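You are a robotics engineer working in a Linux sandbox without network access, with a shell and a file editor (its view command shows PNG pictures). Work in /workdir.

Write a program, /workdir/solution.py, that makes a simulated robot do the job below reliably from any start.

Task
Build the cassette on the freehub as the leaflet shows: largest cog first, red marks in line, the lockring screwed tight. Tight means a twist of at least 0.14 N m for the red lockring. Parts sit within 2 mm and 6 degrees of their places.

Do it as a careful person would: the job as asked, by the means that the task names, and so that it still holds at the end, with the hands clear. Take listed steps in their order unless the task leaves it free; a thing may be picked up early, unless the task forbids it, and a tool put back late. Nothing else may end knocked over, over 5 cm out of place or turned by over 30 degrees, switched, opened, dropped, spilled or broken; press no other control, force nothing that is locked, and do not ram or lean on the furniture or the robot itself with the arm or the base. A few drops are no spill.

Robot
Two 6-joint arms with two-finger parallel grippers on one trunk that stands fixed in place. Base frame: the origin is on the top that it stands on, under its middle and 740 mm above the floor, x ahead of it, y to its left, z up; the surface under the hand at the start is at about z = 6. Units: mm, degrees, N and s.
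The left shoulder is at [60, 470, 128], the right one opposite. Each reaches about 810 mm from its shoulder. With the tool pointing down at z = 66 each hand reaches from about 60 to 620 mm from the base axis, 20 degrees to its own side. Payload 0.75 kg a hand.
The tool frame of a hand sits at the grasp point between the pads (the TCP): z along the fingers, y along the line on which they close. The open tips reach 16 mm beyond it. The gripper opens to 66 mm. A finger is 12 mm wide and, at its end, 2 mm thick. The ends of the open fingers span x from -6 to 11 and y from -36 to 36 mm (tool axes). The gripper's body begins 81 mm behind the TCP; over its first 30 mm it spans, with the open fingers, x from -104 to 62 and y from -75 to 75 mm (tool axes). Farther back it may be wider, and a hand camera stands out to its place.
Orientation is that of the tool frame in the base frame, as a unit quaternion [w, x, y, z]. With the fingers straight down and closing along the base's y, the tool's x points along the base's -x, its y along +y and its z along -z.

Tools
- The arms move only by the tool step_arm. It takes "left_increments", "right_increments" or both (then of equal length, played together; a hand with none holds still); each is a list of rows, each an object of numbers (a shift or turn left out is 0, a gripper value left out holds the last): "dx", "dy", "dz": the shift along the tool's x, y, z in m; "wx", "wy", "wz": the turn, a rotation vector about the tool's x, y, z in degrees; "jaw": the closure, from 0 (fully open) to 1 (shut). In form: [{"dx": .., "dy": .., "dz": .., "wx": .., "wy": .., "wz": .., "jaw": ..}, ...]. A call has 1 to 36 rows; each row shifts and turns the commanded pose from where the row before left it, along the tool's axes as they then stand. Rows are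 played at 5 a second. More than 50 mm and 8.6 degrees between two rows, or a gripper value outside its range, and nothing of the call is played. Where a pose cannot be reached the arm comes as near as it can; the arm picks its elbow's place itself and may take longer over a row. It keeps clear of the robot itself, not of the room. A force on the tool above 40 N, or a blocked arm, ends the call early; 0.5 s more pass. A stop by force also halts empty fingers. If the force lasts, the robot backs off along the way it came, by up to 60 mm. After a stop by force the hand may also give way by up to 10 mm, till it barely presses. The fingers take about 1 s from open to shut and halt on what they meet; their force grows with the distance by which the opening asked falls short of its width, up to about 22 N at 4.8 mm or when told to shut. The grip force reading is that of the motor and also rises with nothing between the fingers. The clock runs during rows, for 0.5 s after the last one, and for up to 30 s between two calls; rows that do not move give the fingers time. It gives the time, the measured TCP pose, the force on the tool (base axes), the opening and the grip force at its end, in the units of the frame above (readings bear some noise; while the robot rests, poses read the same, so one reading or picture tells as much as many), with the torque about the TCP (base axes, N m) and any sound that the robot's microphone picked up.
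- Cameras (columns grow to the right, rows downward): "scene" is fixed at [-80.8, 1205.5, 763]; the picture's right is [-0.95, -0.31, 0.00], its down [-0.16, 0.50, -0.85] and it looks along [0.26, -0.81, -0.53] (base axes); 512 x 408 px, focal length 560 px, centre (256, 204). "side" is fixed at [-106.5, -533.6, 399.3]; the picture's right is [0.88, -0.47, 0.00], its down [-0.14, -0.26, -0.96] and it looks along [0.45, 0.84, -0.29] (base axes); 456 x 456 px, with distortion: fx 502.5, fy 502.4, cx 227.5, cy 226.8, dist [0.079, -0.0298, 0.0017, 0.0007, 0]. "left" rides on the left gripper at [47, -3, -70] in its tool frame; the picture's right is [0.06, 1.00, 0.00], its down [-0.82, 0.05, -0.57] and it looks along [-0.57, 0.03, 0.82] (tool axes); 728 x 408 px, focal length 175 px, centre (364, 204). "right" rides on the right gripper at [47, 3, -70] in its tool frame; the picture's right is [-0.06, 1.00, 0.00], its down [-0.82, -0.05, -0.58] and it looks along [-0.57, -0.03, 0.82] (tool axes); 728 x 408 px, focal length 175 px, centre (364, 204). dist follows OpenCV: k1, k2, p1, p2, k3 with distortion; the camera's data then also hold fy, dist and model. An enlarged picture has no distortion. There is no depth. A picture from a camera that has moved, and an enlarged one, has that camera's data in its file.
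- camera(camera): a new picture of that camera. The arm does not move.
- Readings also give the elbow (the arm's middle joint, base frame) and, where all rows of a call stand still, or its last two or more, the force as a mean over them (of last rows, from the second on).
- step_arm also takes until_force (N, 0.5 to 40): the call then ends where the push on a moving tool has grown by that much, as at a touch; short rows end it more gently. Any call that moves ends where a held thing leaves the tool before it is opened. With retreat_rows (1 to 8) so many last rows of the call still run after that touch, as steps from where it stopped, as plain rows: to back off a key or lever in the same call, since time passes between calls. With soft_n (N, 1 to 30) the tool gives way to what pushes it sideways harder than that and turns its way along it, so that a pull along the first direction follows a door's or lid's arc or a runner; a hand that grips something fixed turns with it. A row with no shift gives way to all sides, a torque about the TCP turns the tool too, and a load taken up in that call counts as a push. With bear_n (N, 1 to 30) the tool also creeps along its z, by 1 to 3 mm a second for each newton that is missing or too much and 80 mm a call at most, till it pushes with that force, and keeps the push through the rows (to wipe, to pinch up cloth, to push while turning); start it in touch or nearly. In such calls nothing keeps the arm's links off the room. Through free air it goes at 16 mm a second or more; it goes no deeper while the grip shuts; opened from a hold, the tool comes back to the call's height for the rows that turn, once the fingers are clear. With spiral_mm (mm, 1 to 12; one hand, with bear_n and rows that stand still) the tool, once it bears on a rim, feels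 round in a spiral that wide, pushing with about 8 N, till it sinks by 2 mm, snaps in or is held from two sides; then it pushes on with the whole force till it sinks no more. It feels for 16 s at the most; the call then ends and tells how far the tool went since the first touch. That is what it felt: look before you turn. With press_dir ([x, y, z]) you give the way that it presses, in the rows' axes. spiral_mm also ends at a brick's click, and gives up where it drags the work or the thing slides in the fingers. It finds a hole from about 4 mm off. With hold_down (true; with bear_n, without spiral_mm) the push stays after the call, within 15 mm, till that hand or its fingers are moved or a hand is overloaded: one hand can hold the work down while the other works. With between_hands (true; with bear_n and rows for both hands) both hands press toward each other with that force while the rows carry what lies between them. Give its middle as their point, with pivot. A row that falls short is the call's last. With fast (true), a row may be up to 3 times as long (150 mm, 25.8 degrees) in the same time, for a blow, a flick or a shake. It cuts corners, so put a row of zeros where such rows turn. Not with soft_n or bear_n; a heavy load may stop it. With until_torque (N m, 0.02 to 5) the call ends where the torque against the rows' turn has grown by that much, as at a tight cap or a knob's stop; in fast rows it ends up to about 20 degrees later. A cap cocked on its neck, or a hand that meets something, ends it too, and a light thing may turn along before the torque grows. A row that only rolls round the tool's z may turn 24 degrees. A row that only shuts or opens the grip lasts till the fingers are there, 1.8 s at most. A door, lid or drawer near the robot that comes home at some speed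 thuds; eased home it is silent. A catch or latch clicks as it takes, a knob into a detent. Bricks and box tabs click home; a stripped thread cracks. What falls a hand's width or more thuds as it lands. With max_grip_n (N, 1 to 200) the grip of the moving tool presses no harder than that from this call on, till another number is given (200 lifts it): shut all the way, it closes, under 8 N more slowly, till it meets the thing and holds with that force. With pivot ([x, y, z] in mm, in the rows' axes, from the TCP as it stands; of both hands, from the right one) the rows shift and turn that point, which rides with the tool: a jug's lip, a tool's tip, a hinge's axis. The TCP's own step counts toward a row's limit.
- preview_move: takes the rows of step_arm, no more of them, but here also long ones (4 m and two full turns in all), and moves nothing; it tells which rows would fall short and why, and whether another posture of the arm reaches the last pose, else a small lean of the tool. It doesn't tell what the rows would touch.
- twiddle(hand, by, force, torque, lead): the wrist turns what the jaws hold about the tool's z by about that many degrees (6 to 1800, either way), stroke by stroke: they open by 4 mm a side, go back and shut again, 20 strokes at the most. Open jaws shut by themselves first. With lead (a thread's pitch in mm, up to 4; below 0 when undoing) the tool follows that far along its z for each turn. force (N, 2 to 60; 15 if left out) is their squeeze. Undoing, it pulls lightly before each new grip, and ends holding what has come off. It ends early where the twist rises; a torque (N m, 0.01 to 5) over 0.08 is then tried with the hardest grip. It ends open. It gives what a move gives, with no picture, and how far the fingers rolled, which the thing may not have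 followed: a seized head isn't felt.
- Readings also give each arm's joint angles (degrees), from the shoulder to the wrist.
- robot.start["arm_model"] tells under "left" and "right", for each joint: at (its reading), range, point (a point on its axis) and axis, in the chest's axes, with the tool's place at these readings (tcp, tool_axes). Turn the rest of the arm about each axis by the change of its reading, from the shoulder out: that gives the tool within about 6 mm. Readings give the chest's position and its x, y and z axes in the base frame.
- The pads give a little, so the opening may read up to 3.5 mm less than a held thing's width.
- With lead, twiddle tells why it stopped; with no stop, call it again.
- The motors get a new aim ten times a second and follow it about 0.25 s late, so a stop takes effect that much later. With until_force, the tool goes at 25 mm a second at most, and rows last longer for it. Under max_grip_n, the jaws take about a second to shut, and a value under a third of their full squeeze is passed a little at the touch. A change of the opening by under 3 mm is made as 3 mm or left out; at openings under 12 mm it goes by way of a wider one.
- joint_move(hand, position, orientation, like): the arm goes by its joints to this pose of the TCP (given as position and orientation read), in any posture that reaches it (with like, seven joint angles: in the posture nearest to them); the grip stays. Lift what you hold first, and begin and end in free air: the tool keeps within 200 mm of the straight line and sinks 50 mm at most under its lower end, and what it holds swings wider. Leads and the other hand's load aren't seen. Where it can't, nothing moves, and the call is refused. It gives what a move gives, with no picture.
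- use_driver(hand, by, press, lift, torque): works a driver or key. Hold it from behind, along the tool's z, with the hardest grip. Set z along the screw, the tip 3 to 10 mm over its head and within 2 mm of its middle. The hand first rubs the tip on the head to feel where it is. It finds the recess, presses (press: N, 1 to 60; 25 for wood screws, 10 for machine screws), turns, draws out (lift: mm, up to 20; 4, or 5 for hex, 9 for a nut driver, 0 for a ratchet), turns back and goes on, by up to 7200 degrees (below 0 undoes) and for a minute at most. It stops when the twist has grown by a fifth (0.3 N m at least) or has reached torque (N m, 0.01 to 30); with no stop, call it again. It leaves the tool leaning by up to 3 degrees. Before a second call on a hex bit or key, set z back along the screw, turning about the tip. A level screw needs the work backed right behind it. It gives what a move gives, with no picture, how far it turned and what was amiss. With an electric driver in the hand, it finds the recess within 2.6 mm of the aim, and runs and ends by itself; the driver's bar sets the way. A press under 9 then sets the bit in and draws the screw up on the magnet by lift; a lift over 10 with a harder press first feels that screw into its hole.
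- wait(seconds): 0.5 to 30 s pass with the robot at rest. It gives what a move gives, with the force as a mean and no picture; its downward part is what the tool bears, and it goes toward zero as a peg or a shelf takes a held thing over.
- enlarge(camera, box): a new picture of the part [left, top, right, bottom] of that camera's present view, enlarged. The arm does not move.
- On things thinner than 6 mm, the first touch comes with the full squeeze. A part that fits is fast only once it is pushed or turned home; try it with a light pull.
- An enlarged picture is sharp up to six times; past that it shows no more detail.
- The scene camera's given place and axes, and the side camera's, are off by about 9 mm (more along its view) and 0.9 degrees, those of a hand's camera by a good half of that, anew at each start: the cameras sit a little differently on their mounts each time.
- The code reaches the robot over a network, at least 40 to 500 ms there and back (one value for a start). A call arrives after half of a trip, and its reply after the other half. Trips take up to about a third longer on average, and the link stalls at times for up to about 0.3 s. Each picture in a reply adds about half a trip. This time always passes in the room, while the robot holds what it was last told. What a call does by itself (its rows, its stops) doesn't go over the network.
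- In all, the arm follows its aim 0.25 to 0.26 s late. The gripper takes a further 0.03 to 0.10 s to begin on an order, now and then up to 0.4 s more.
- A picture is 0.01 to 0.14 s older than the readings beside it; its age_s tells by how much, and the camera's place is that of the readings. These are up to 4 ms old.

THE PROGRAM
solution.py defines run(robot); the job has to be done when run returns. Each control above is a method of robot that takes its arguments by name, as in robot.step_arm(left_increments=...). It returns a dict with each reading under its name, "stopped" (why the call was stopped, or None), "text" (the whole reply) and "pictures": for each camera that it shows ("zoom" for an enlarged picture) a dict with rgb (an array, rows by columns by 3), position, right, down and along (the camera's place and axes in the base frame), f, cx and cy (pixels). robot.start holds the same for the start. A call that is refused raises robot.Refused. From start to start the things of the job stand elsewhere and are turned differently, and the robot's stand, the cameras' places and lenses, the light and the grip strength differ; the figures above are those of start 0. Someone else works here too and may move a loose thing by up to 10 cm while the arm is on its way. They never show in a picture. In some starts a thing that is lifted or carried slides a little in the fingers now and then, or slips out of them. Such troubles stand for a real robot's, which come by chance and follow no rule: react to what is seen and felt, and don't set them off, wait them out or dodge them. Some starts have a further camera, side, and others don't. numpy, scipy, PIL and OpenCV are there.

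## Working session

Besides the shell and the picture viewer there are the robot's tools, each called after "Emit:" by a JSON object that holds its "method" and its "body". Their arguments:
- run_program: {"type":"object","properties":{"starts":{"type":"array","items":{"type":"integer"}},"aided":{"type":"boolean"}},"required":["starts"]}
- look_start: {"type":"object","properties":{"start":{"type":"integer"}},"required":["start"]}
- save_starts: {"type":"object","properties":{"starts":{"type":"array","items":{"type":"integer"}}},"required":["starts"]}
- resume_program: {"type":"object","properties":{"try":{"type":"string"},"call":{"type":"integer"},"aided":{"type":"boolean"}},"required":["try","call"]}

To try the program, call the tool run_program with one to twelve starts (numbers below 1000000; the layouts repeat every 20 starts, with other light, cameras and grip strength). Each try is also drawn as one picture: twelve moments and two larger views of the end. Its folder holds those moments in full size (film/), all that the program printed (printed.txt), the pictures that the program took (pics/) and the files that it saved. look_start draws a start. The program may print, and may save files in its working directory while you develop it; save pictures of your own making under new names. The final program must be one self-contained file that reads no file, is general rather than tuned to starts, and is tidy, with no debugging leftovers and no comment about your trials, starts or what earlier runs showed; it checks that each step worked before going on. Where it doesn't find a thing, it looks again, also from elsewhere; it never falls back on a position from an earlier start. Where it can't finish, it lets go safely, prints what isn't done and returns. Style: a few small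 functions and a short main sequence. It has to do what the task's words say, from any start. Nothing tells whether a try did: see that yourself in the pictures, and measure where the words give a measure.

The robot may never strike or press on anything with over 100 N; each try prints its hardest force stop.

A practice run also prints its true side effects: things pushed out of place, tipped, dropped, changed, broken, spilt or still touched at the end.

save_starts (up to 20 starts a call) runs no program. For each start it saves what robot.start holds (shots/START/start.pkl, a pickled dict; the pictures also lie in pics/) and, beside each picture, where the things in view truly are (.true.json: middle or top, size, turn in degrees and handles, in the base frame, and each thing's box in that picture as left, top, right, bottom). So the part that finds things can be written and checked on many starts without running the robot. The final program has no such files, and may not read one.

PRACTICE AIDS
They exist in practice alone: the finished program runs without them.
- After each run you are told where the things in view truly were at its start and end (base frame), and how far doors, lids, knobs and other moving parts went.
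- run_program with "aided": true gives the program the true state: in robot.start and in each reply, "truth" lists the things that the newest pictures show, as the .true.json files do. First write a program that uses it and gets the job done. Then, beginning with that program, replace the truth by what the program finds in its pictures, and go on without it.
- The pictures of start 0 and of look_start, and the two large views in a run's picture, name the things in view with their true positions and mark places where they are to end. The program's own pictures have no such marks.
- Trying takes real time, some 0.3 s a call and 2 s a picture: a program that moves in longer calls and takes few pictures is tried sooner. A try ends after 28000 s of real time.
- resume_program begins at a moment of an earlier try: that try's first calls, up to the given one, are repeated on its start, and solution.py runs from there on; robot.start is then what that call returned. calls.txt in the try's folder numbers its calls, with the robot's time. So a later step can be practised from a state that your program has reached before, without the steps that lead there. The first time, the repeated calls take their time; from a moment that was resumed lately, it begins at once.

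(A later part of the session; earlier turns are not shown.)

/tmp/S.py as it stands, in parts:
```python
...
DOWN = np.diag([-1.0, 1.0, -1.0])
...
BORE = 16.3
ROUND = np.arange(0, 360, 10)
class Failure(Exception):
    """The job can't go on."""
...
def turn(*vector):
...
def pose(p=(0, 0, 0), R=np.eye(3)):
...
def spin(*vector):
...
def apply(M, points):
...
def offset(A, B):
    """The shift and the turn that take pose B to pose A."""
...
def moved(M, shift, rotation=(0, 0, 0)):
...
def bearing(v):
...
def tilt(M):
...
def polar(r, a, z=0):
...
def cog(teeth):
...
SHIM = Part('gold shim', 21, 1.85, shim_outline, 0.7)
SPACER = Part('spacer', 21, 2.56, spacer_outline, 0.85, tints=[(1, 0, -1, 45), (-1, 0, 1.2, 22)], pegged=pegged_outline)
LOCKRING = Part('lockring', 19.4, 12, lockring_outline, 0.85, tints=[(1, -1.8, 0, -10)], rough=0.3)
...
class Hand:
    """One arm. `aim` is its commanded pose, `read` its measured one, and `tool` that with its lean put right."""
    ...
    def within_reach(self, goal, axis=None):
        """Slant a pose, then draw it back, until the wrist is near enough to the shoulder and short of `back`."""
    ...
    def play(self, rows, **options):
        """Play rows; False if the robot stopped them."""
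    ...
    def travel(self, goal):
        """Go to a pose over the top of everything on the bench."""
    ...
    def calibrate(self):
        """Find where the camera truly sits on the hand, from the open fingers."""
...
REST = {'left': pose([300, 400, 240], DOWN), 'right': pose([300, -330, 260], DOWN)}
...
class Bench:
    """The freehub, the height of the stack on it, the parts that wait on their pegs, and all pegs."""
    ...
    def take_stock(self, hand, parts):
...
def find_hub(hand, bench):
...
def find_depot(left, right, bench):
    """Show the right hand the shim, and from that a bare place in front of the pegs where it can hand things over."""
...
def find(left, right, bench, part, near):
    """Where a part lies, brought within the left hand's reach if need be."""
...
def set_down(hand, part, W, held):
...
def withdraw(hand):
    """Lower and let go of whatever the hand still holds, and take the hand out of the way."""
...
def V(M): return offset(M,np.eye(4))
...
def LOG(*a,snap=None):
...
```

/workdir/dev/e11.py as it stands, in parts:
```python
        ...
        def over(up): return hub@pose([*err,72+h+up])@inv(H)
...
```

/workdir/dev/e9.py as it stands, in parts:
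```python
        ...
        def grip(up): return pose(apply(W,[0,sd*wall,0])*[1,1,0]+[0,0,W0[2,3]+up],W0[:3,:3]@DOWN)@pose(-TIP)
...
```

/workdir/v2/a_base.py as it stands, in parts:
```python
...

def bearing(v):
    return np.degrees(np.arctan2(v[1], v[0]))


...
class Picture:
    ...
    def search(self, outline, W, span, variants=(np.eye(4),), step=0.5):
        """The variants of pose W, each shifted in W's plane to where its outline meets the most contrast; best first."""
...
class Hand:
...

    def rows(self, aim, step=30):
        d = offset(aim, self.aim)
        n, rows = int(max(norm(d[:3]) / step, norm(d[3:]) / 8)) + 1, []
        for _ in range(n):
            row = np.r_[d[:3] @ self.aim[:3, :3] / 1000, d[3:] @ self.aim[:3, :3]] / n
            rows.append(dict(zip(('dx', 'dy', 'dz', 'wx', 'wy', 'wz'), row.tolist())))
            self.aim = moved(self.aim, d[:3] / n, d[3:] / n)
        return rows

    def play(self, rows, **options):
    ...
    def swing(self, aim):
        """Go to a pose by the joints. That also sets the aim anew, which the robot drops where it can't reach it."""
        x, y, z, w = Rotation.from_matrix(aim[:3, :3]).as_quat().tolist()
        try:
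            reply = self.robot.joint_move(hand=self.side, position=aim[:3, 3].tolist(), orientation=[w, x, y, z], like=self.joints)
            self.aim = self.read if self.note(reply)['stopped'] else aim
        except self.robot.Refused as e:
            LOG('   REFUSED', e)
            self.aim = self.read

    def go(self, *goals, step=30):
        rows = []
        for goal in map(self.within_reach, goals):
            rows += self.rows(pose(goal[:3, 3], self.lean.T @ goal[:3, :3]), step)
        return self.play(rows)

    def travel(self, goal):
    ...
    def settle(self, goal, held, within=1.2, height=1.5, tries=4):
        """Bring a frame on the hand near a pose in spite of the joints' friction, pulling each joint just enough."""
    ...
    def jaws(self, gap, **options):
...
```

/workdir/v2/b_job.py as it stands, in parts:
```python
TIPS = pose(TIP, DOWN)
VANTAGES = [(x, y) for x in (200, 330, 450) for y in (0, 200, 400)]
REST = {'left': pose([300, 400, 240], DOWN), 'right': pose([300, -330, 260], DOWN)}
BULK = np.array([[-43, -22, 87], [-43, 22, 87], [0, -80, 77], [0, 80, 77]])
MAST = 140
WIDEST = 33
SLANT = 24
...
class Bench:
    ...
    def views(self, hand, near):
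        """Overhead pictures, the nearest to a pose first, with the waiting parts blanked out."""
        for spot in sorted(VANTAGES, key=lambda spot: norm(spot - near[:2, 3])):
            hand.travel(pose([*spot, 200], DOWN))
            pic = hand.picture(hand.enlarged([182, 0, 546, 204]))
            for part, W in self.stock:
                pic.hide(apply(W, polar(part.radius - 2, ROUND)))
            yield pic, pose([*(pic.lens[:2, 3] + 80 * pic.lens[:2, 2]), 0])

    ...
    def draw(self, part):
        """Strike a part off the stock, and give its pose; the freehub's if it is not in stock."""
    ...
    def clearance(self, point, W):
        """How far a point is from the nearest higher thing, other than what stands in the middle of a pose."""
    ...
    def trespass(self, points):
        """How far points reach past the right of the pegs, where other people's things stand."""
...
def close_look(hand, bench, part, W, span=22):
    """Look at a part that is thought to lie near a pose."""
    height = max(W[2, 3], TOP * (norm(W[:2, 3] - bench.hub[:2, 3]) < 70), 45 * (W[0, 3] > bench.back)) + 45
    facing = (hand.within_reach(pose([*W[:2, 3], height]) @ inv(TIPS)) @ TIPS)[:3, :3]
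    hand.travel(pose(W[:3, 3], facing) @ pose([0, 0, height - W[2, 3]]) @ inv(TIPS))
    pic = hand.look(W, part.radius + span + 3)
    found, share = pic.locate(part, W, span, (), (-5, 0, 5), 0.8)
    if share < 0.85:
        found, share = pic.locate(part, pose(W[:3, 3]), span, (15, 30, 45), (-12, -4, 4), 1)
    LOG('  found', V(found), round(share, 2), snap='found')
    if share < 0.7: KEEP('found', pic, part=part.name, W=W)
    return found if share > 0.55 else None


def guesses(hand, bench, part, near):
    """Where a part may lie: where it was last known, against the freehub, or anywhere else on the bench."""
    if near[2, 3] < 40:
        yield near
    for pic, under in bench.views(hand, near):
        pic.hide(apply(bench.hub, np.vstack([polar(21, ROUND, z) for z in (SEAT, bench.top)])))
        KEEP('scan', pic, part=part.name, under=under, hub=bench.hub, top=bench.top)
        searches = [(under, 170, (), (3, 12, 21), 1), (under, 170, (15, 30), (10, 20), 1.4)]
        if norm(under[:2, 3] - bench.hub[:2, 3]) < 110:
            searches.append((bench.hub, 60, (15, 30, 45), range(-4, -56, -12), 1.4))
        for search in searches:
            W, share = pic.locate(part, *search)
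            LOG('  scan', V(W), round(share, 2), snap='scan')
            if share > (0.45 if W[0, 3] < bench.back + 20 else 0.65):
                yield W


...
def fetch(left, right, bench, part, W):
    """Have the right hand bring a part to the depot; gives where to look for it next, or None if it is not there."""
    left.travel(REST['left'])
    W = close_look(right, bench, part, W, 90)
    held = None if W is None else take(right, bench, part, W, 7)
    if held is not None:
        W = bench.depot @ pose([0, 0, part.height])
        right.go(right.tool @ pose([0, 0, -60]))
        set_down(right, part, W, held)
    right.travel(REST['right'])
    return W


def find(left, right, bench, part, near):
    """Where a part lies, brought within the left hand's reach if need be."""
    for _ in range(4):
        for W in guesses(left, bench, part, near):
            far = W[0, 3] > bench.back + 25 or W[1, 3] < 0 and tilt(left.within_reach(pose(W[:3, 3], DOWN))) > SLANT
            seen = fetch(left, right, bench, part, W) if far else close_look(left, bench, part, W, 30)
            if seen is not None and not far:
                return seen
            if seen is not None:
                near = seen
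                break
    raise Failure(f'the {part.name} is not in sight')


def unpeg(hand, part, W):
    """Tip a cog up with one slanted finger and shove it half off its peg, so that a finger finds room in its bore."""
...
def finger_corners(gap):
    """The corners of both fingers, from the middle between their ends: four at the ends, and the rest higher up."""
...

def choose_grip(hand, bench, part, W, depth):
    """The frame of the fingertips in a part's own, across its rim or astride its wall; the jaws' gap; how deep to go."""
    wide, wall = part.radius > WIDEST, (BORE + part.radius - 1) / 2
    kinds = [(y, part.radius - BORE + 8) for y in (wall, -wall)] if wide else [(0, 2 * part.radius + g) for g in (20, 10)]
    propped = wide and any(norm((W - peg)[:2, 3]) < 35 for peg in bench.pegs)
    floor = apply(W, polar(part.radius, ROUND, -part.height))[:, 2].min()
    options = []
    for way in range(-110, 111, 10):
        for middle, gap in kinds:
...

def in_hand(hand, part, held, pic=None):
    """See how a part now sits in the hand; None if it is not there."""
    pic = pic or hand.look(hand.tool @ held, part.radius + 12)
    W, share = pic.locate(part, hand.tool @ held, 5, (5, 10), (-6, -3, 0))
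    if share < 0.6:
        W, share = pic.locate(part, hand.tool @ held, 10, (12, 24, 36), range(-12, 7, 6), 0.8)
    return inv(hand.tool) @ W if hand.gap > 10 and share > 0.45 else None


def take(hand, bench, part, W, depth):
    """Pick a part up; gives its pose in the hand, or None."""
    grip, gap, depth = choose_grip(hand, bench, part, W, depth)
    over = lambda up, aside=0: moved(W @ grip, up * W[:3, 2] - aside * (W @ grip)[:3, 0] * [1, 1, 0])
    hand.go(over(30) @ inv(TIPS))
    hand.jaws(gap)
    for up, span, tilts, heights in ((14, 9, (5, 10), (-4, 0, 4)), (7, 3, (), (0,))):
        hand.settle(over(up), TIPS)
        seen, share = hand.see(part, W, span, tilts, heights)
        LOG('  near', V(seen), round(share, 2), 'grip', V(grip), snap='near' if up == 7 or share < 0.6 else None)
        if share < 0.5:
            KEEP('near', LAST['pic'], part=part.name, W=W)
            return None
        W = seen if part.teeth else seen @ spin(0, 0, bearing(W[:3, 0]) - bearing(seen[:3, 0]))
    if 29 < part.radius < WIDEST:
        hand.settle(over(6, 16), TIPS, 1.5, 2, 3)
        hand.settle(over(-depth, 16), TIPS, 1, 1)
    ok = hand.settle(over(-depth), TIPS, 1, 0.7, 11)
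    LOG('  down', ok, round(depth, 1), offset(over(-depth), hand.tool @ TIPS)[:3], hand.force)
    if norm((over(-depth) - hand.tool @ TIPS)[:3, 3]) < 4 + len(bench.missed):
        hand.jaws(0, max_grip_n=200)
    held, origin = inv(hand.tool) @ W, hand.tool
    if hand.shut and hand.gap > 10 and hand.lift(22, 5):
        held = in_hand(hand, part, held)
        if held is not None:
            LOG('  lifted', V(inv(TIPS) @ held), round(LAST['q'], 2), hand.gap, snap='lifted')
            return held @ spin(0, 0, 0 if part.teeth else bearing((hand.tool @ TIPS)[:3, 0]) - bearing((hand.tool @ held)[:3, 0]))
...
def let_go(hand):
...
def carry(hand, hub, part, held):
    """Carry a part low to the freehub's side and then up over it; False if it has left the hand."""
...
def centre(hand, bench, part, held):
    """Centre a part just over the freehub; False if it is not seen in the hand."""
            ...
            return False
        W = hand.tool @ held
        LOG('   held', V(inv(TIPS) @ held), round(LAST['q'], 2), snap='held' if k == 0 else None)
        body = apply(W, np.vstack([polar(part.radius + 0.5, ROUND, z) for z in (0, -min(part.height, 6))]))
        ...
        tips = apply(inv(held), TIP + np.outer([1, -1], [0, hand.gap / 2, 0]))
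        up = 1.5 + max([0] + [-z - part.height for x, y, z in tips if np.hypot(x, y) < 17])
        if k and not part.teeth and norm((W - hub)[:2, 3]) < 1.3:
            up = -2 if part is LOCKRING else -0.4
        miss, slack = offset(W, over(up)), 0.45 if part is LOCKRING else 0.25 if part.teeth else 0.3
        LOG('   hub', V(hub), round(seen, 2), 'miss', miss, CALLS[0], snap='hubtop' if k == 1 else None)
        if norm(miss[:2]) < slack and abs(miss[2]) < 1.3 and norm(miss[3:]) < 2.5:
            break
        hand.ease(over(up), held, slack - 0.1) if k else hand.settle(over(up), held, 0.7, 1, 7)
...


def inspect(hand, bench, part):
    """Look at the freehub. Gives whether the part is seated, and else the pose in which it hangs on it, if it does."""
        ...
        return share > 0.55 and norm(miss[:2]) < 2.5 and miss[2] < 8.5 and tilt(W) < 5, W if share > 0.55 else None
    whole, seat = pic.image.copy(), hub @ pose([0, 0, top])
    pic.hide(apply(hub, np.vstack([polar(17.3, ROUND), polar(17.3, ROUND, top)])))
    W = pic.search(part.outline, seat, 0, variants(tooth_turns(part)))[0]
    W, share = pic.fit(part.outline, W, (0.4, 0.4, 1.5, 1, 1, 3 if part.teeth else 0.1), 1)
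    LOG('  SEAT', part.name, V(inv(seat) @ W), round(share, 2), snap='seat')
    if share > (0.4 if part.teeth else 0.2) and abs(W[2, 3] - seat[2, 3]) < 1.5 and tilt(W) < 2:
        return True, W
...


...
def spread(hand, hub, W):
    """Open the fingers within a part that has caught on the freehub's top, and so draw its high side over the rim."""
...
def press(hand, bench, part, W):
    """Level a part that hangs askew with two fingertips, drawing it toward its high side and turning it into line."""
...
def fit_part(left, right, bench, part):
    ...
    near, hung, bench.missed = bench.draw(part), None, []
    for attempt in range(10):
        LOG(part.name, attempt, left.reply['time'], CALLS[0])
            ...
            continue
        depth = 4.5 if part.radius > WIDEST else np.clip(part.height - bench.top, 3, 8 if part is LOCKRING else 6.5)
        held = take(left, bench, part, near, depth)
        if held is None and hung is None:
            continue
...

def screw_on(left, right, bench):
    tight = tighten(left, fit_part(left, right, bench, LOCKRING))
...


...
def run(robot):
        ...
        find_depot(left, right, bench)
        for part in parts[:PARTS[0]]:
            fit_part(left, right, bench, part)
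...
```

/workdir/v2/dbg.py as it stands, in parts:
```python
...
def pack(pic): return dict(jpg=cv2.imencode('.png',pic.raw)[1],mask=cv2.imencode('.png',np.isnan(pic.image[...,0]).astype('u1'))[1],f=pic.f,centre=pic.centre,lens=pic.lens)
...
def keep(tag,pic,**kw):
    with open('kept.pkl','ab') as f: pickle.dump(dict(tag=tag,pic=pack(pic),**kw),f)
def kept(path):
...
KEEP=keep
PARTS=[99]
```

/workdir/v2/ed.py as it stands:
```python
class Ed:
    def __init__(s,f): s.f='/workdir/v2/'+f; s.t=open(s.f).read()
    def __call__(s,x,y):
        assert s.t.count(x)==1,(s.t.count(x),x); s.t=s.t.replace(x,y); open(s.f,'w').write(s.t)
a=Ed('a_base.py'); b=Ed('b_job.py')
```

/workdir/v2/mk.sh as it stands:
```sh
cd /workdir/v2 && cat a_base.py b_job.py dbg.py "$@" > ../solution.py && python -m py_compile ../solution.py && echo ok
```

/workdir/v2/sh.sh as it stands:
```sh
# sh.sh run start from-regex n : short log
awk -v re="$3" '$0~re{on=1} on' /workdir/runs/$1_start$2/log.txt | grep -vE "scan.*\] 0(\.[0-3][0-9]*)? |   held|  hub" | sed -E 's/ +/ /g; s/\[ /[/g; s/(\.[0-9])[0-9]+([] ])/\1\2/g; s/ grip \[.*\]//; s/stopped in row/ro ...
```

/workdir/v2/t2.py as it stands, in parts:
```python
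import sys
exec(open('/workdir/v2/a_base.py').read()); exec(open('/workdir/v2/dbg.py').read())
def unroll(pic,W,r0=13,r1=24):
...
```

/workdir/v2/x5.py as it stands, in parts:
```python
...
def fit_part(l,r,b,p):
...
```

View /workdir/view/g.png

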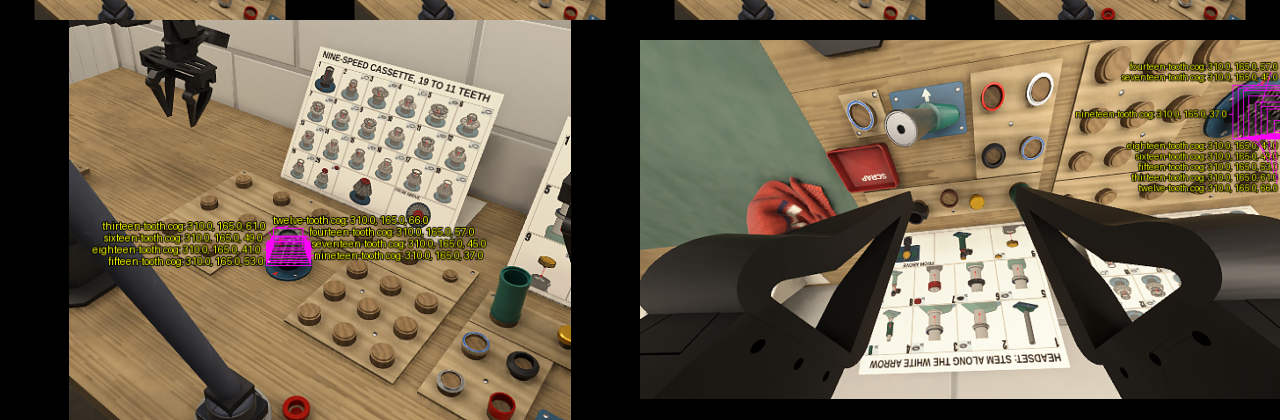

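```bash
cd /workdir/v2 && python - <<'E'
t=open('b_job.py').read()
i=t.index('def choose_grip'); j=t.index('def in_hand')
t=t[:i]+'''def grips(hand, bench, part, W, slant):
    """Ways to take a part, across its rim or astride its wall: their cost, the fingertips' pose, gap and depth."""
    wide, wall = part.radius > WIDEST, (BORE + part.radius - 1) / 2
    kinds = [(y, part.radius - BORE + 8) for y in (wall, -wall)] if wide else [(0, 2 * part.radius + g) for g in (20, 10)]
    depth = 4.5 if wide else 7.5 if part is LOCKRING else 6.5
    propped = wide and any(norm((W - peg)[:2, 3]) < 35 for peg in bench.pegs)
    floor = apply(W, polar(part.radius, ROUND, -part.height))[:, 2].min()
    for way in range(-110, 111, 10):
        for middle, gap in kinds:
            G, gap = W @ spin(0, 0, way) @ pose([0, middle, 0]), min(gap, 66)
            heading, slope = bearing(G[:3, 0]), np.degrees(np.arcsin(G[2, 1]))
            upright = pose(G[:3, 3], turn(0, 0, heading) @ turn(slope - np.clip(slope, -12, 12), 0, 0))
            wanted = moved(G if wide and tilt(W) < 32 else upright, [0, 0, 30]) @ spin(0, slant, 0) @ inv(TIPS)
            reached = hand.within_reach(wanted, -wanted[:3, 1])
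            if norm((reached - wanted)[:3, 3]) > 8 or abs(heading) > 110:
                continue
            tips = pose(G[:3, 3], (reached @ TIPS)[:3, :3])
            corners = apply(tips, finger_corners(gap))
            room = corners[:, 2].min() - floor if floor < 12 else 99
            over_stack = part.height - bench.top - 1.5 * (not part.teeth) + apply(inv(W), corners)[:, 2].min()
            deep = min(depth, room + 1, max(3.5, over_stack))
            cost = (abs(heading) + abs(way) * bool(part.teeth)) / 4 + 2 * tilt(inv(W) @ tips) - gap / 2
            cost += 8 * max(0, depth + 3 - room) + 8 * propped * max(0, (G - W)[2, 3]) + 3 * abs(slope) * (not wide)
            cost += sum(2 * max(0, 6 - bench.clearance(corner - [0, 0, deep], W)) for corner in corners)
            cost += 2 * bench.trespass(apply(tips, BULK)) + 5 * max(0, tilt(tips) - 40)
            cost += sum(30 * np.exp(-norm(offset(tips, M) / [15, 15, 15, 60, 60, 25]) ** 2) for M in bench.missed)
            yield cost, tips, gap, deep


def choose_grip(hand, bench, part, W):
    """The best grip that the arm can reach, with the fingertips' frame in the part's own."""
    for slant in OUTWARD:
        for _, tips, gap, depth in sorted(grips(hand, bench, part, W, slant), key=lambda grip: grip[0])[:6]:
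            if hand.reaches(moved(tips, [-4, 0, -depth - 8]) @ inv(TIPS)):
                return inv(W) @ tips, gap, depth
    raise Failure(f'the {part.name} lies out of reach')


'''+t[j:]
open('b_job.py','w').write(t)
from ed import *
b("def take(hand, bench, part, W, depth):","def take(hand, bench, part, W):")
b("choose_grip(hand, bench, part, W, depth)","choose_grip(hand, bench, part, W)")
b("take(right, bench, part, W, 7)","take(right, bench, part, W)")
b("""        depth = 4.5 if part.radius > WIDEST else np.clip(part.height - bench.top, 3, 8 if part is LOCKRING else 6.5)
        held = take(left, bench, part, near, depth)
""","""        held = take(left, bench, part, near)
""")
b("MAST = 140\n","OUTWARD = (0, 10, 20, 30, 40)\nMAST = 140\n")
b("for x in (200, 330, 450) for y in (0, 200, 400)]","for x in (90, 200, 330, 450) for y in (0, 200, 400)]")
b("""        for spot in sorted(VANTAGES, key=lambda spot: norm(spot - near[:2, 3])):
            hand.travel(pose([*spot, 200], DOWN))
""","""        for x, y in sorted(VANTAGES, key=lambda spot: norm(spot - near[:2, 3])):
            hand.travel(pose([max(x, 200), y, 200], turn(0, 20 * (x < 200), 0) @ DOWN))
""")
b("""    facing = (hand.within_reach(pose([*W[:2, 3], height]) @ inv(TIPS)) @ TIPS)[:3, :3]
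    hand.travel(pose(W[:3, 3], facing) @ pose([0, 0, height - W[2, 3]]) @ inv(TIPS))
""","""    for slant in OUTWARD:
        facing = hand.within_reach(pose([*W[:2, 3], height], turn(0, slant, 0)) @ inv(TIPS)) @ TIPS
        goal = pose(W[:3, 3], facing[:3, :3]) @ pose([0, 0, height - W[2, 3]]) @ inv(TIPS)
        if all(hand.reaches(moved(goal, [-10, 0, up])) for up in (0, 70)):
            break
    hand.travel(goal)
""")
b('''def guesses(hand, bench, part, near):''','''def guesses(hand, bench, part, near, doubt):''')
b("else 0.65):","else 0.65 - doubt):")
b("""    for _ in range(4):
        for W in guesses(left, bench, part, near):""","""    for doubt in (0, 0.07, 0.12, 0.15):
        for W in guesses(left, bench, part, near, doubt):""")
b("""        up = 1.5 + max([0] + [-z - part.height for x, y, z in tips if np.hypot(x, y) < 17])
        if k and not part.teeth and norm((W - hub)[:2, 3]) < 1.3:
            up = -2 if part is LOCKRING else -0.4
""","""        up = 1.5 + max([0] + [-z - part.height for x, y, z in tips if np.hypot(x, y) < 17])
        if k and not part.teeth and norm((W - hub)[:2, 3]) < 1.3:
            up = -2 if part is LOCKRING else -0.4
        up = max(up, bench.top + 1 - part.height - apply(inv(held) @ TIPS, finger_corners(hand.gap))[:, 2].min())
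""")
a('''    def rows(self, aim, step=30):
        d = offset(aim, self.aim)
        n, rows = int(max(norm(d[:3]) / step, norm(d[3:]) / 8)) + 1, []
        for _ in range(n):
            row = np.r_[d[:3] @ self.aim[:3, :3] / 1000, d[3:] @ self.aim[:3, :3]] / n
            rows.append(dict(zip(('dx', 'dy', 'dz', 'wx', 'wy', 'wz'), row.tolist())))
            self.aim = moved(self.aim, d[:3] / n, d[3:] / n)
        return rows
''','''    def command(self, goal):
        goal = self.within_reach(goal)
        return pose(goal[:3, 3], self.lean.T @ goal[:3, :3])

    def row(self, d):
        steps = np.r_[d[:3] @ self.aim[:3, :3] / 1000, d[3:] @ self.aim[:3, :3]]
        return dict(zip(('dx', 'dy', 'dz', 'wx', 'wy', 'wz'), steps.tolist()))

    def rows(self, aim, step=30):
        d = offset(aim, self.aim)
        n, rows = int(max(norm(d[:3]) / step, norm(d[3:]) / 8)) + 1, []
        for _ in range(n):
            rows.append(self.row(d / n))
            self.aim = moved(self.aim, d[:3] / n, d[3:] / n)
        return rows

    def reaches(self, goal):
        rows = [self.row(offset(self.command(goal), self.aim))]
        text = self.robot.preview_move(**{self.side + '_increments': rows})['text']
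        if 'fall short' in text: LOG('   PREVIEW', V(goal @ TIPS), text[:200])
        return 'fall short' not in text
''')
a('''        rows = []
        for goal in map(self.within_reach, goals):
            rows += self.rows(pose(goal[:3, 3], self.lean.T @ goal[:3, :3]), step)
        return self.play(rows)
''','''        return self.play([row for goal in goals for row in self.rows(self.command(goal), step)])
''')
E
cat x7.py; grep -nE "^(1924|1925|1926) " ../runs/047_start41/calls.txt; grep -n "13-tooth cog [012] " ../runs/047_start48/log.txt; awk '$2>1300 && $2<1316' ../runs/047_start48/calls.txt;  awk '$2>1520 && $2<1535' ../runs/047_start48/calls.txt
```

```text
def resumed(robot):
    robot.start['pictures']={s:robot.camera(camera=s)['pictures'][s] for s in ('left','right')}
    robot.start.setdefault('arm_model',pickle.load(open('/workdir/shots/0/start.pkl','rb'))['arm_model'])
    return Hand(robot, 'left'), Hand(robot, 'right', 580)
def run(robot):
    left, right = resumed(robot)
    right.calibrate()
    right.swing(right.read)
    right.back=440
    goal=pose([582,-36,51])@inv(TIPS)
    raised = lambda M: moved(M, [0, 0, max(0, 135 - M[2, 3])])
    for g in (raised(right.tool),raised(goal),moved(goal,[0,0,30]),goal,goal):
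        right.go(g)
        pic=right.look(pose([620,-40,0]),100)
        M,q=pic.locate(LOCKRING,pose([620,-40,12]),100,(),(-6,0,6),1)
        LOG(V(right.tool@TIPS),V(M),q,right.force,right.joints,snap='f')
1924:1924 3412.6 s enlarge
1925:1925 3415.6 s step_arm
1926:1926 3415.8 s enlarge
258:13-tooth cog 0 1309.0 752 
273:13-tooth cog 1 1476.1 831 
283:13-tooth cog 2 1528.4 861 
880 1300.5 s step_arm
881 1302.5 s step_arm
882 1302.6 s enlarge
883 1304.1 s step_arm
884 1305.1 s step_arm
885 1306.1 s step_arm
886 1307.5 s step_arm
887 1309.0 s step_arm
888 1309.1 s enlarge
889 1312.5 s step_arm
890 1312.6 s enlarge
891 1313.8 s step_arm
892 1315.0 s step_arm
1006 1521.6 s step_arm
1007 1523.2 s step_arm
1008 1524.2 s step_arm
1009 1526.0 s step_arm
1010 1528.4 s step_arm
1011 1528.5 s enlarge
```

```bash
cd /workdir && cat v2/x5.py && cat > v2/x8.py <<'E'

def run(robot):
    left, right, bench = Hand(robot, 'left'), Hand(robot, 'right', 580), Bench()
    left.calibrate(); right.calibrate()
    right.travel(REST['right'])
    bench.hub = find_hub(left, bench)
    parts = [SHIM] + [part for teeth in range(19, 10, -1) for part in (cog(teeth), SPACER)][:-1]
    bench.take_stock(left, parts)
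    find_depot(left, right, bench)
    try:
        if bench.hub[0,3] < 290:
            for x, y in ((60, 0), (75, -30), (75, 30), (50, 60), (90, 0), (110,0), (170, 440), (150, 470)):
                print(x, y, [''.join('.X'[not left.reaches(pose([x, y, z], turn(0, s, 0)) @ inv(TIPS))] for s in OUTWARD) for z in (-4, 57, 130)])
            fit_part(left, right, bench, parts[13])
        else:
            W = find(left, right, bench, LOCKRING, bench.hub)
            for k in range(3):
                held = take(left, bench, LOCKRING, W)
                if held is not None: break
                W = find(left, right, bench, LOCKRING, W)
            print('held', held is not None, V(W))
            set_down(left, LOCKRING, pose([75, -10, W[2, 3]], turn(0,0,0)) if held is None else pose(W[:3,3]), held)
    except (Failure, robot.Refused) as failure:
        print('FAILED', failure)
    withdraw(right); withdraw(left)
E
sh v2/mk.sh x8.py
```

```text
_fp=fit_part
def fit_part(l,r,b,p):
    if p is not LOCKRING: return _fp(l,r,b,p)
    b.top=-2; return _fp(l,r,b,p)
PARTS[0]=1
ok
```

Emit:
{"method": "run_program", "body": {"starts": [41,48]}}

```text
start 41: the program ran to its end; ended at 216 s after 130 calls; force stops 0; side effects: none; picture: runs/048_start41/film.png
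truly, at the start (base frame, mm): gold base shim middle [295.0, -20.0, 21.0], turned -90.0 degrees; nineteen-tooth cog middle [245.0, 305.0, 21.0], turned -98.0 degrees; black cog spacer middle [225.0, 50.0, 21.0], turned -90.0 degrees; eighteen-tooth cog middle [455.0, 95.0, 21.0], turned -91.0 degrees; black cog spacer middle [225.0, -20.0, 21.0], turned -90.0 degrees; seventeen-tooth cog middle [350.0, 415.0, 21.0], turned -84.0 degrees; black cog spacer middle [225.0, -90.0, 21.0], turned -90.0 degrees; sixteen-tooth cog middle [455.0, 305.0, 21.0], turned -94.0 degrees; black cog spacer middle [295.0, 50.0, 21.0], turned -90.0 degrees; fifteen-tooth cog middle [455.0, -5.0, 21.0], turned -87.0 degrees; black cog spacer middle [295.0, -90.0, 21.0], turned -90.0 degrees; fourteen-tooth cog middle [455.0, 415.0, 21.0], turned -97.0 degrees; black cog spacer middle [365.0, 50.0, 21.0], turned -90.0 degrees; thirteen-tooth cog middle [245.0, 415.0, 21.0], turned -90.0 degrees; black cog spacer middle [365.0, -20.0, 21.0], turned -90.0 degrees; twelve-tooth cog middle [350.0, 305.0, 21.0], turned -83.0 degrees
truly, at the end (base frame, mm): gold base shim middle [295.0, -20.0, 21.0], turned -90.0 degrees; nineteen-tooth cog middle [245.0, 305.0, 21.0], turned -98.0 degrees; black cog spacer middle [225.0, 50.0, 21.0], turned -90.0 degrees; eighteen-tooth cog middle [455.0, 95.0, 21.0], turned -91.0 degrees; black cog spacer middle [225.0, -20.0, 21.0], turned -90.0 degrees; seventeen-tooth cog middle [350.0, 415.0, 21.0], turned -84.0 degrees; black cog spacer middle [225.0, -90.0, 21.0], turned -90.0 degrees; sixteen-tooth cog middle [455.0, 305.0, 21.0], turned -94.0 degrees; black cog spacer middle [295.0, 50.0, 21.0], turned -90.0 degrees; fifteen-tooth cog middle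 [455.0, -5.0, 21.0], turned -87.0 degrees; black cog spacer middle [295.0, -90.0, 21.0], turned -90.0 degrees; fourteen-tooth cog middle [455.0, 415.0, 21.0], turned -97.0 degrees; black cog spacer middle [365.0, 50.0, 21.0], turned -90.0 degrees; thirteen-tooth cog middle [245.0, 415.0, 21.0], turned -90.0 degrees; black cog spacer middle [365.0, -20.0, 21.0], turned -90.0 degrees; twelve-tooth cog middle [350.0, 305.0, 21.0], turned -83.0 degrees
held True [130.39  43.77  13.24   1.04  -1.16  75.  ]

start 48: the program ran to its end; ended at 126 s after 197 calls; force stops 0; side effects: none; picture: runs/048_start48/film.png
truly, at the start (base frame, mm): gold base shim middle [245.0, 30.0, 21.0], turned -90.0 degrees; nineteen-tooth cog middle [195.0, 355.0, 21.0], turned -98.0 degrees; black cog spacer middle [175.0, 100.0, 21.0], turned -90.0 degrees; eighteen-tooth cog middle [405.0, 145.0, 21.0], turned -91.0 degrees; black cog spacer middle [175.0, 30.0, 21.0], turned -90.0 degrees; seventeen-tooth cog middle [300.0, 465.0, 21.0], turned -84.0 degrees; black cog spacer middle [175.0, -40.0, 21.0], turned -90.0 degrees; sixteen-tooth cog middle [405.0, 355.0, 21.0], turned -94.0 degrees; black cog spacer middle [245.0, 100.0, 21.0], turned -90.0 degrees; fifteen-tooth cog middle [405.0, 45.0, 21.0], turned -87.0 degrees; black cog spacer middle [245.0, -40.0, 21.0], turned -90.0 degrees; fourteen-tooth cog middle [405.0, 465.0, 21.0], turned -97.0 degrees; black cog spacer middle [315.0, 100.0, 21.0], turned -90.0 degrees; thirteen-tooth cog middle [195.0, 465.0, 21.0], turned -90.0 degrees; black cog spacer middle [315.0, 30.0, 21.0], turned -90.0 degrees; twelve-tooth cog middle [300.0, 355.0, 21.0], turned -83.0 degrees
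truly, at the end (base frame, mm): gold base shim middle [245.0, 30.0, 21.0], turned -90.0 degrees; nineteen-tooth cog middle [195.0, 355.0, 21.0], turned -98.0 degrees; black cog spacer middle [175.0, 100.0, 21.0], turned -90.0 degrees; eighteen-tooth cog middle [405.0, 145.0, 21.0], turned -91.0 degrees; black cog spacer middle [175.0, 30.0, 21.0], turned -90.0 degrees; seventeen-tooth cog middle [300.0, 465.0, 21.0], turned -84.0 degrees; black cog spacer middle [175.0, -40.0, 21.0], turned -90.0 degrees; sixteen-tooth cog middle [405.0, 355.0, 21.0], turned -94.0 degrees; black cog spacer middle [245.0, 100.0, 21.0], turned -90.0 degrees; fifteen-tooth cog middle [405.0, 45.0, 21.0], turned -87.0 degrees; black cog spacer middle [245.0, -40.0, 21.0], turned -90.0 degrees; fourteen-tooth cog middle [405.0, 465.0, 21.0], turned -97.0 degrees; black cog spacer middle [315.0, 100.0, 21.0], turned -90.0 degrees; thirteen-tooth cog middle [260.0, 215.0, 35.0], turned -90.0 degrees; black cog spacer middle [315.0, 30.0, 21.0], turned -90.0 degrees; twelve-tooth cog middle [300.0, 355.0, 21.0], turned -83.0 degrees
60 0 ['X....', '.....', '.....']
75 -30 ['.....', '.....', '.....']
75 30 ['X....', '.....', '.....']
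50 60 ['XX...', '.....', '.....']
90 0 ['.....', '.....', '.....']
110 0 ['.....', '.....', '.....']
170 440 ['XX...', 'X....', '.....']
150 470 ['XXXXX', 'XXXXX', '.....']
```

```bash
cd /workdir; sh v2/sh.sh 048 48 "13-tooth cog 0" 30 | cut -c1-190; echo; grep -v stock runs/048_start41/log.txt | tr -s ' ' | cut -c1-150 | grep -v "scan.*] 0 #" | tail -22
```

```text
13-tooth cog 0 59.4 16 
 found [192.1 471.4 21.8 1.2 1.7 -3.5] 1.0 #3
 PREVIEW [188.1 471.4 7.3 0. 0. -3.4] left hand would fall short: row 1 (row 1: the arm would meet t
 PREVIEW [188.1 471.4 7.3 0. 0. -3.4] left hand would fall short: row 1 (row 1: the arm would meet t
 PREVIEW [188.1 471.4 7.3 0. 0. -13.4] left hand would fall short: row 1 (row 1: the arm would meet 
 PREVIEW [188.1 471.4 7.3 0. 0. -13.4] left hand would fall short: row 1 (row 1: the arm would meet 
 PREVIEW [188.1 471.4 7.3 0. 0. 6.5] left hand would fall short: row 1 (row 1: the arm would meet th
 PREVIEW [188.1 471.4 7.3 0. 0. 6.5] left hand would fall short: row 1 (row 1: the arm would meet th
 near [193.7 469.9 21.7 0.2 1.5 -3.9] 0.9 
 near [193.8 469.7 21.8 0.3 1.6 -4.0] 0.8 #4
 down True 6.5 [-0.0 1. 0.3] [2.8 0.3 -6.5] 
 lifted [-0.5 0.0 6.6 0.8 -7.9 0.0] 0.8 54.1 #5
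 RELEASE 13-tooth cog [0.1 -0.1 0.8 -0.1 -0.0 0.1] up 1.5 tool [-0.8 8.0 -3.7] 1 
 SEAT 13-tooth cog [0. -0.1 -0.0 -0.1 -0.1 0.1 ] 0.9 #8

hub [306.84 171.22 73.89 -0. -0. 0.91] 0.94 #1
 found [302.25 -26.69 18.83 -2.28 -0.87 0. ] 1.42 #2
 scan [517.14 -81.84 3.55 -3.63 6.29 -0.04] 0.55 #17
 scan [514.22 -78.77 13.27 1.01 22.9 -0.26] 0.68 #18
 found [513.26 -88.67 12.2 -2.56 18.44 -0.92] 0.85 #19
 near [511.91 -88.56 12.99 -2.28 18.73 -0.97] 0.93 grip [ 0. 0. -0. 2.57 -35.56 9.85] 
 near [512.17 -88.14 13.29 -2.33 18.63 -0.95] 0.88 grip [ 0. 0. -0. 2.57 -35.56 9.85] #20
 down True 7.5 [ 0.48 -0.67 -0.17] [3.2 3. 4.3] 
 lifted [ 5.58 -0.04 6.23 -2.89 35.9 -9.78] 0.89 38.0 #21
 set down [136.95 33.49 9.45 -0.46 -0.24 75.4 ] [ 0.4 -7.2 0.8] 38.0 
 found [130.39 43.77 13.24 1.04 -1.16 75. ] 1.0 #22
 near [130.91 42.23 14.64 2. -0.23 75.06] 1.11 grip [ -0. 0. 0. -0.98 1.19 -70. ] 
 near [130.79 42. 15.15 2.02 -0.05 75.01] 1.15 grip [ -0. 0. 0. -0.98 1.19 -70. ] #23
 down True 7.5 [-0.08 0.14 0.05] [-1.8 8. -1.6] 
 lifted [-0.41 -0.09 7.55 0.68 -1.74 69.98] 1.01 38.0 #24
 set down [130.12 43.86 15.95 0.05 -0.03 -0.1 ] [ 0.6 -1.2 5.9] 38.0 
```

```bash
cd /workdir/v2 && cp a_base.py a_base_v9.py && cp b_job.py b_job_v9.py && python - <<'E'
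t=open('b_job.py').read()
i=t.index('def fit_part'); j=t.index('def screw_on')
t=t[:i]+'''def seat(hand, bench, part, delivered):
    """Check that a part has slid home, and help it down where it hangs; gives what the last inspection gave."""
    for helped in range(7):
        seated, hung = inspect(hand, bench, part)
        if seated or part is LOCKRING or helped == 6 or hung is None and (helped > 1 or not delivered):
            return seated, hung
        W = bench.hub @ pose([0, 0, -4], turn(0, -15, 0)) if hung is None else hung
        W = moved(W, 0, [0, 0, 90 * (helped % 2) * (hung is None or not part.teeth)])
        caught = hung is None or tilt(W) > 25 or apart(W, bench.hub) > 5
        if caught or not part.teeth:
            spread(hand, bench.hub, W)
        if not caught or not part.teeth:
            press(hand, bench, part, W)
        hand.jaws(66)


def deliver(hand, bench, part, origin, held):
    """Release a part over the freehub, or put it back if it sits badly in the hand; gives where it left the hand."""
    if carry(hand, bench.hub, part, held) and centre(hand, bench, part, held) or hand.gap < 10:
        origin = hand.tool
        let_go(hand)
    else:
        set_down(hand, part, origin, held)
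    return origin


def fit_part(left, right, bench, part):
    """Get one part onto the stack; gives its pose there."""
    W, hung, bench.missed = bench.draw(part), None, []
    for attempt in range(12):
        LOG(part.name, attempt, left.reply['time'], CALLS[0])
        KEEP('bench', None, bench={**vars(bench), 'stock': [(p.name, M) for p, M in bench.stock]}, part=part.name, W=W)
        W = find(left, right, bench, part, W) if hung is None else hung
        peg = min(bench.pegs, key=lambda peg: apart(peg, W))
        if part.radius > WIDEST and apart(peg, W) < (25 if tilt(W) < 9 else 14):
            peg[:3, 3] = (W if tilt(W) < 9 else peg)[:3, 3]
            W = unpeg(left, part, W)
            continue
        held = take(left, bench, part, W)
        if held is not None:
            W = deliver(left, bench, part, W, held)
        if held is not None or hung is not None:
            seated, hung = seat(left, bench, part, apart(W, bench.hub) < 45)
            if seated:
                bench.top = (hung - bench.hub)[2, 3] if part.teeth else bench.top + part.height - 0.1
                return hung
    raise Failure(f'the {part.name} does not go on')


'''+t[j:]
import re
t=re.sub(r'norm\(\((\w+) - ([\w.]+)\)\[:2, 3\]\)',r'apart(\1, \2)',t)
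t=re.sub(r'norm\((\w+)\[:2, 3\] - ([\w.]+)\[:2, 3\]\)',r'apart(\1, \2)',t)
open('b_job.py','w').write(t)
from ed import *
a('''def bearing(v):''','''def apart(A, B):
    """How far two poses are from each other, as seen from above."""
    return norm((A - B)[:2, 3])


def bearing(v):''')
b("""        if norm(miss[:2]) < slack and abs(miss[2]) < 1.3 and norm(miss[3:]) < 2.5:
""","""        if max(norm(miss[:2]) / slack, abs(miss[2]) / 1.3, norm(miss[3:]) / 2.5) < max(1, k / 4):
""")
b("""    ok = hand.settle(over(-depth), TIPS, 1, 0.7, 11)
    LOG('  down', ok, round""","""    hand.settle(over(-depth), TIPS, 1, 0.7, 11)
    LOG('  down', round""")
b("""    if share < 0.7: KEEP('found', pic, part=part.name, W=W)
""","""    KEEP('found', pic, part=part.name, W=W) if share < 0.7 else 0
""")
b("parts[:PARTS[0]]","parts")
a("""        if 'fall short' in text: LOG('   PREVIEW', V(goal @ TIPS), text[:200])
""","""        LOG('   PREVIEW', V(goal @ TIPS), text[35:100]) if 'fall short' in text else 0
""")
a("""except self.robot.Refused as e:
            LOG('   REFUSED', e)
""","""except self.robot.Refused:
            LOG('   REFUSED')
""")
b("    whole, seat = pic.image.copy(), hub @ pose([0, 0, top])","    whole, home = pic.image.copy(), hub @ pose([0, 0, top])")
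b("pic.search(part.outline, seat, 0,","pic.search(part.outline, home, 0,")
b("V(inv(seat) @ W)","V(inv(home) @ W)")
b("abs(W[2, 3] - seat[2, 3])","abs(W[2, 3] - home[2, 3])")
t=open('dbg.py').read().replace("pic=pack(pic),","pic=pic and pack(pic),")
open('dbg.py','w').write(t)
E
cat > strip.py <<'E'
import re
t=open('/workdir/v2/a_base.py').read()+open('/workdir/v2/b_job.py').read()
t=''.join(l for l in t.splitlines(True) if not re.match(r'\s*(LOG|KEEP)\(',l))
t=t.replace('for attempt in range','for _ in range')
open('/workdir/v2/final.py','w').write(t)
E
python strip.py; python -m pyflakes final.py 2>&1 | head; grep -nE "LOG|KEEP|LAST|CALLS|\bV\(|reply\[" final.py | head; awk 'length>122' final.py | wc -l; wc -l final.py; grep -n "apart(" b_job.py | wc -l
cat > x8.py <<'E'

def run(robot):
    left, right, bench = Hand(robot, 'left'), Hand(robot, 'right', 580), Bench()
    left.calibrate(); right.calibrate()
    right.travel(REST['right'])
    bench.hub = find_hub(left, bench)
    parts = [SHIM] + [part for teeth in range(19, 10, -1) for part in (cog(teeth), SPACER)][:-1]
    bench.take_stock(left, parts)
    find_depot(left, right, bench)
    try:
        W = find(left, right, bench, LOCKRING, bench.hub)
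        held = take(left, bench, LOCKRING, W)
        set_down(left, LOCKRING, pose([68, -8, W[2, 3]+1], turn(0,0,0)), held)
        LOG('--- moved')
        bench.top = -2
        W = find(left, right, bench, LOCKRING, pose([140,30,12]))
        held = take(left, bench, LOCKRING, W)
        deliver(left, bench, LOCKRING, W, held)
        LOG(seat(left, bench, LOCKRING, True)[0])
    except (Failure, robot.Refused) as failure:
        print('FAILED', failure)
    withdraw(right); withdraw(left)
E
sh mk.sh x8.py
```

```text
python3.13: No module named pyflakes
277:        w, x, y, z = reply[self.side + '_orientation']
278:        self.read = pose(reply[self.side + '_position'], Rotation.from_quat([x, y, z, w]).as_matrix())
279:        self.gap, self.joints = reply[self.side + '_finger_gap'], reply[self.side + '_joint angles']
280:        self.force = np.array(reply[self.side + '_wrist_force'])
281:        self.twist = -self.read[:3, 2] @ reply[self.side + '_wrist_torque']
5
945 final.py
11
ok
```

Emit:
{"method": "run_program", "body": {"starts": [32]}}

```text
start 32: the program crashed; ended at 152 s after 113 calls; force stops 0; side effects: none; picture: runs/049_start32/film.png
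truly, at the start (base frame, mm): gold base shim middle [295.0, 30.0, 21.0], turned -90.0 degrees; nineteen-tooth cog middle [245.0, 355.0, 21.0], turned -98.0 degrees; black cog spacer middle [225.0, 100.0, 21.0], turned -90.0 degrees; eighteen-tooth cog middle [455.0, 145.0, 21.0], turned -91.0 degrees; black cog spacer middle [225.0, 30.0, 21.0], turned -90.0 degrees; seventeen-tooth cog middle [350.0, 465.0, 21.0], turned -84.0 degrees; black cog spacer middle [225.0, -40.0, 21.0], turned -90.0 degrees; sixteen-tooth cog middle [455.0, 355.0, 21.0], turned -94.0 degrees; black cog spacer middle [295.0, 100.0, 21.0], turned -90.0 degrees; fifteen-tooth cog middle [455.0, 45.0, 21.0], turned -87.0 degrees; black cog spacer middle [295.0, -40.0, 21.0], turned -90.0 degrees; fourteen-tooth cog middle [455.0, 465.0, 21.0], turned -97.0 degrees; black cog spacer middle [365.0, 100.0, 21.0], turned -90.0 degrees; thirteen-tooth cog middle [245.0, 465.0, 21.0], turned -90.0 degrees; black cog spacer middle [365.0, 30.0, 21.0], turned -90.0 degrees; twelve-tooth cog middle [350.0, 355.0, 21.0], turned -83.0 degrees
truly, at the end (base frame, mm): gold base shim middle [295.0, 30.0, 21.0], turned -90.0 degrees; nineteen-tooth cog middle [245.0, 355.0, 21.0], turned -98.0 degrees; black cog spacer middle [225.0, 100.0, 21.0], turned -90.0 degrees; eighteen-tooth cog middle [455.0, 145.0, 21.0], turned -91.0 degrees; black cog spacer middle [225.0, 30.0, 21.0], turned -90.0 degrees; seventeen-tooth cog middle [350.0, 465.0, 21.0], turned -84.0 degrees; black cog spacer middle [225.0, -40.0, 21.0], turned -90.0 degrees; sixteen-tooth cog middle [455.0, 355.0, 21.0], turned -94.0 degrees; black cog spacer middle [295.0, 100.0, 21.0], turned -90.0 degrees; fifteen-tooth cog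 middle [455.0, 45.0, 21.0], turned -87.0 degrees; black cog spacer middle [295.0, -40.0, 21.0], turned -90.0 degrees; fourteen-tooth cog middle [455.0, 465.0, 21.0], turned -97.0 degrees; black cog spacer middle [365.0, 100.0, 21.0], turned -90.0 degrees; thirteen-tooth cog middle [245.0, 465.0, 21.0], turned -90.0 degrees; black cog spacer middle [365.0, 30.0, 21.0], turned -90.0 degrees; twelve-tooth cog middle [350.0, 355.0, 21.0], turned -83.0 degrees
Traceback (most recent call last):
  File "solution.py", line 1058, in run
    deliver(left, bench, LOCKRING, W, held)
    ~~~~~~~^^^^^^^^^^^^^^^^^^^^^^^^^^^^^^^^
  File "solution.py", line 910, in deliver
    if carry(hand, bench.hub, part, held) and centre(hand, bench, part, held) or hand.gap < 10:
       ~~~~~^^^^^^^^^^^^^^^^^^^^^^^^^^^^^
  File "solution.py", line 747, in carry
    W = hand.tool @ held
        ~~~~~~~~~~^~~~~~
ValueError: matmul: Input operand 1 does not have enough dimensions (has 0, gufunc core with signature (n?,k),(k,m?)->(n?,m?) requires 1)
```

```bash
cd /workdir; grep -v stock runs/049_start32/log.txt | tr -s ' ' | cut -c1-150 | grep -v "scan.*] 0 #" | grep -v held | tail -28
```

```text
hub [307.16 209.59 70.88 0. -0. -1.07] 0.89 #1
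 found [302.93 23.13 15.79 -3.58 -3.26 0. ] 1.43 #2
 scan [115.76 35.57 4.22 -1.59 0.22 -0. ] 1.03 #6
 found [119.47 38.21 6.86 0.05 0.3 -0. ] 1.0 #7
 near [119.64 38.38 8.12 -0.26 1.41 -0.02] 1.03 grip [ 0. 0. 0. -0.05 -0.3 0. ] 
 near [119.84 38.32 8.78 -0.11 1.33 -0. ] 1.06 grip [ 0. 0. 0. -0.05 -0.3 0. ] #8
 down 7.5 [ 0.27 -0.79 0.4 ] [-2.3 11. 1.5] 
 lifted [ 0.27 0.1 7.38 -0.09 -0.27 0.1 ] 0.9 37.5 #9
 set down [72.38 -6.89 28.46 0.33 -0.41 -0.18] [ 1.4 -4.6 3.3] 37.5 
--- moved 
 found [107.48 22.12 -0.27 -7.46 12.94 -0. ] 0 #10
 scan [77.96 -5.42 9.04 0.37 -0.6 -0.02] 0.85 #11
 found [77.77 -5.31 5.14 -0.41 -0.38 -0.02] 1.02 #12
 near [78.22 -5.42 7.66 -0.24 1.34 -0.07] 1.02 grip [0. 0. 0. 0.41 0.38 0. ] 
 near [78.19 -5.32 8.08 -0.4 1.86 -0.02] 1.08 grip [0. 0. 0. 0.41 0.38 0. ] #13
 down 7.5 [ -0.55 -2.17 -16.71] [ 1.2 -6.1 1. ] 
 no grip 58.5 
```

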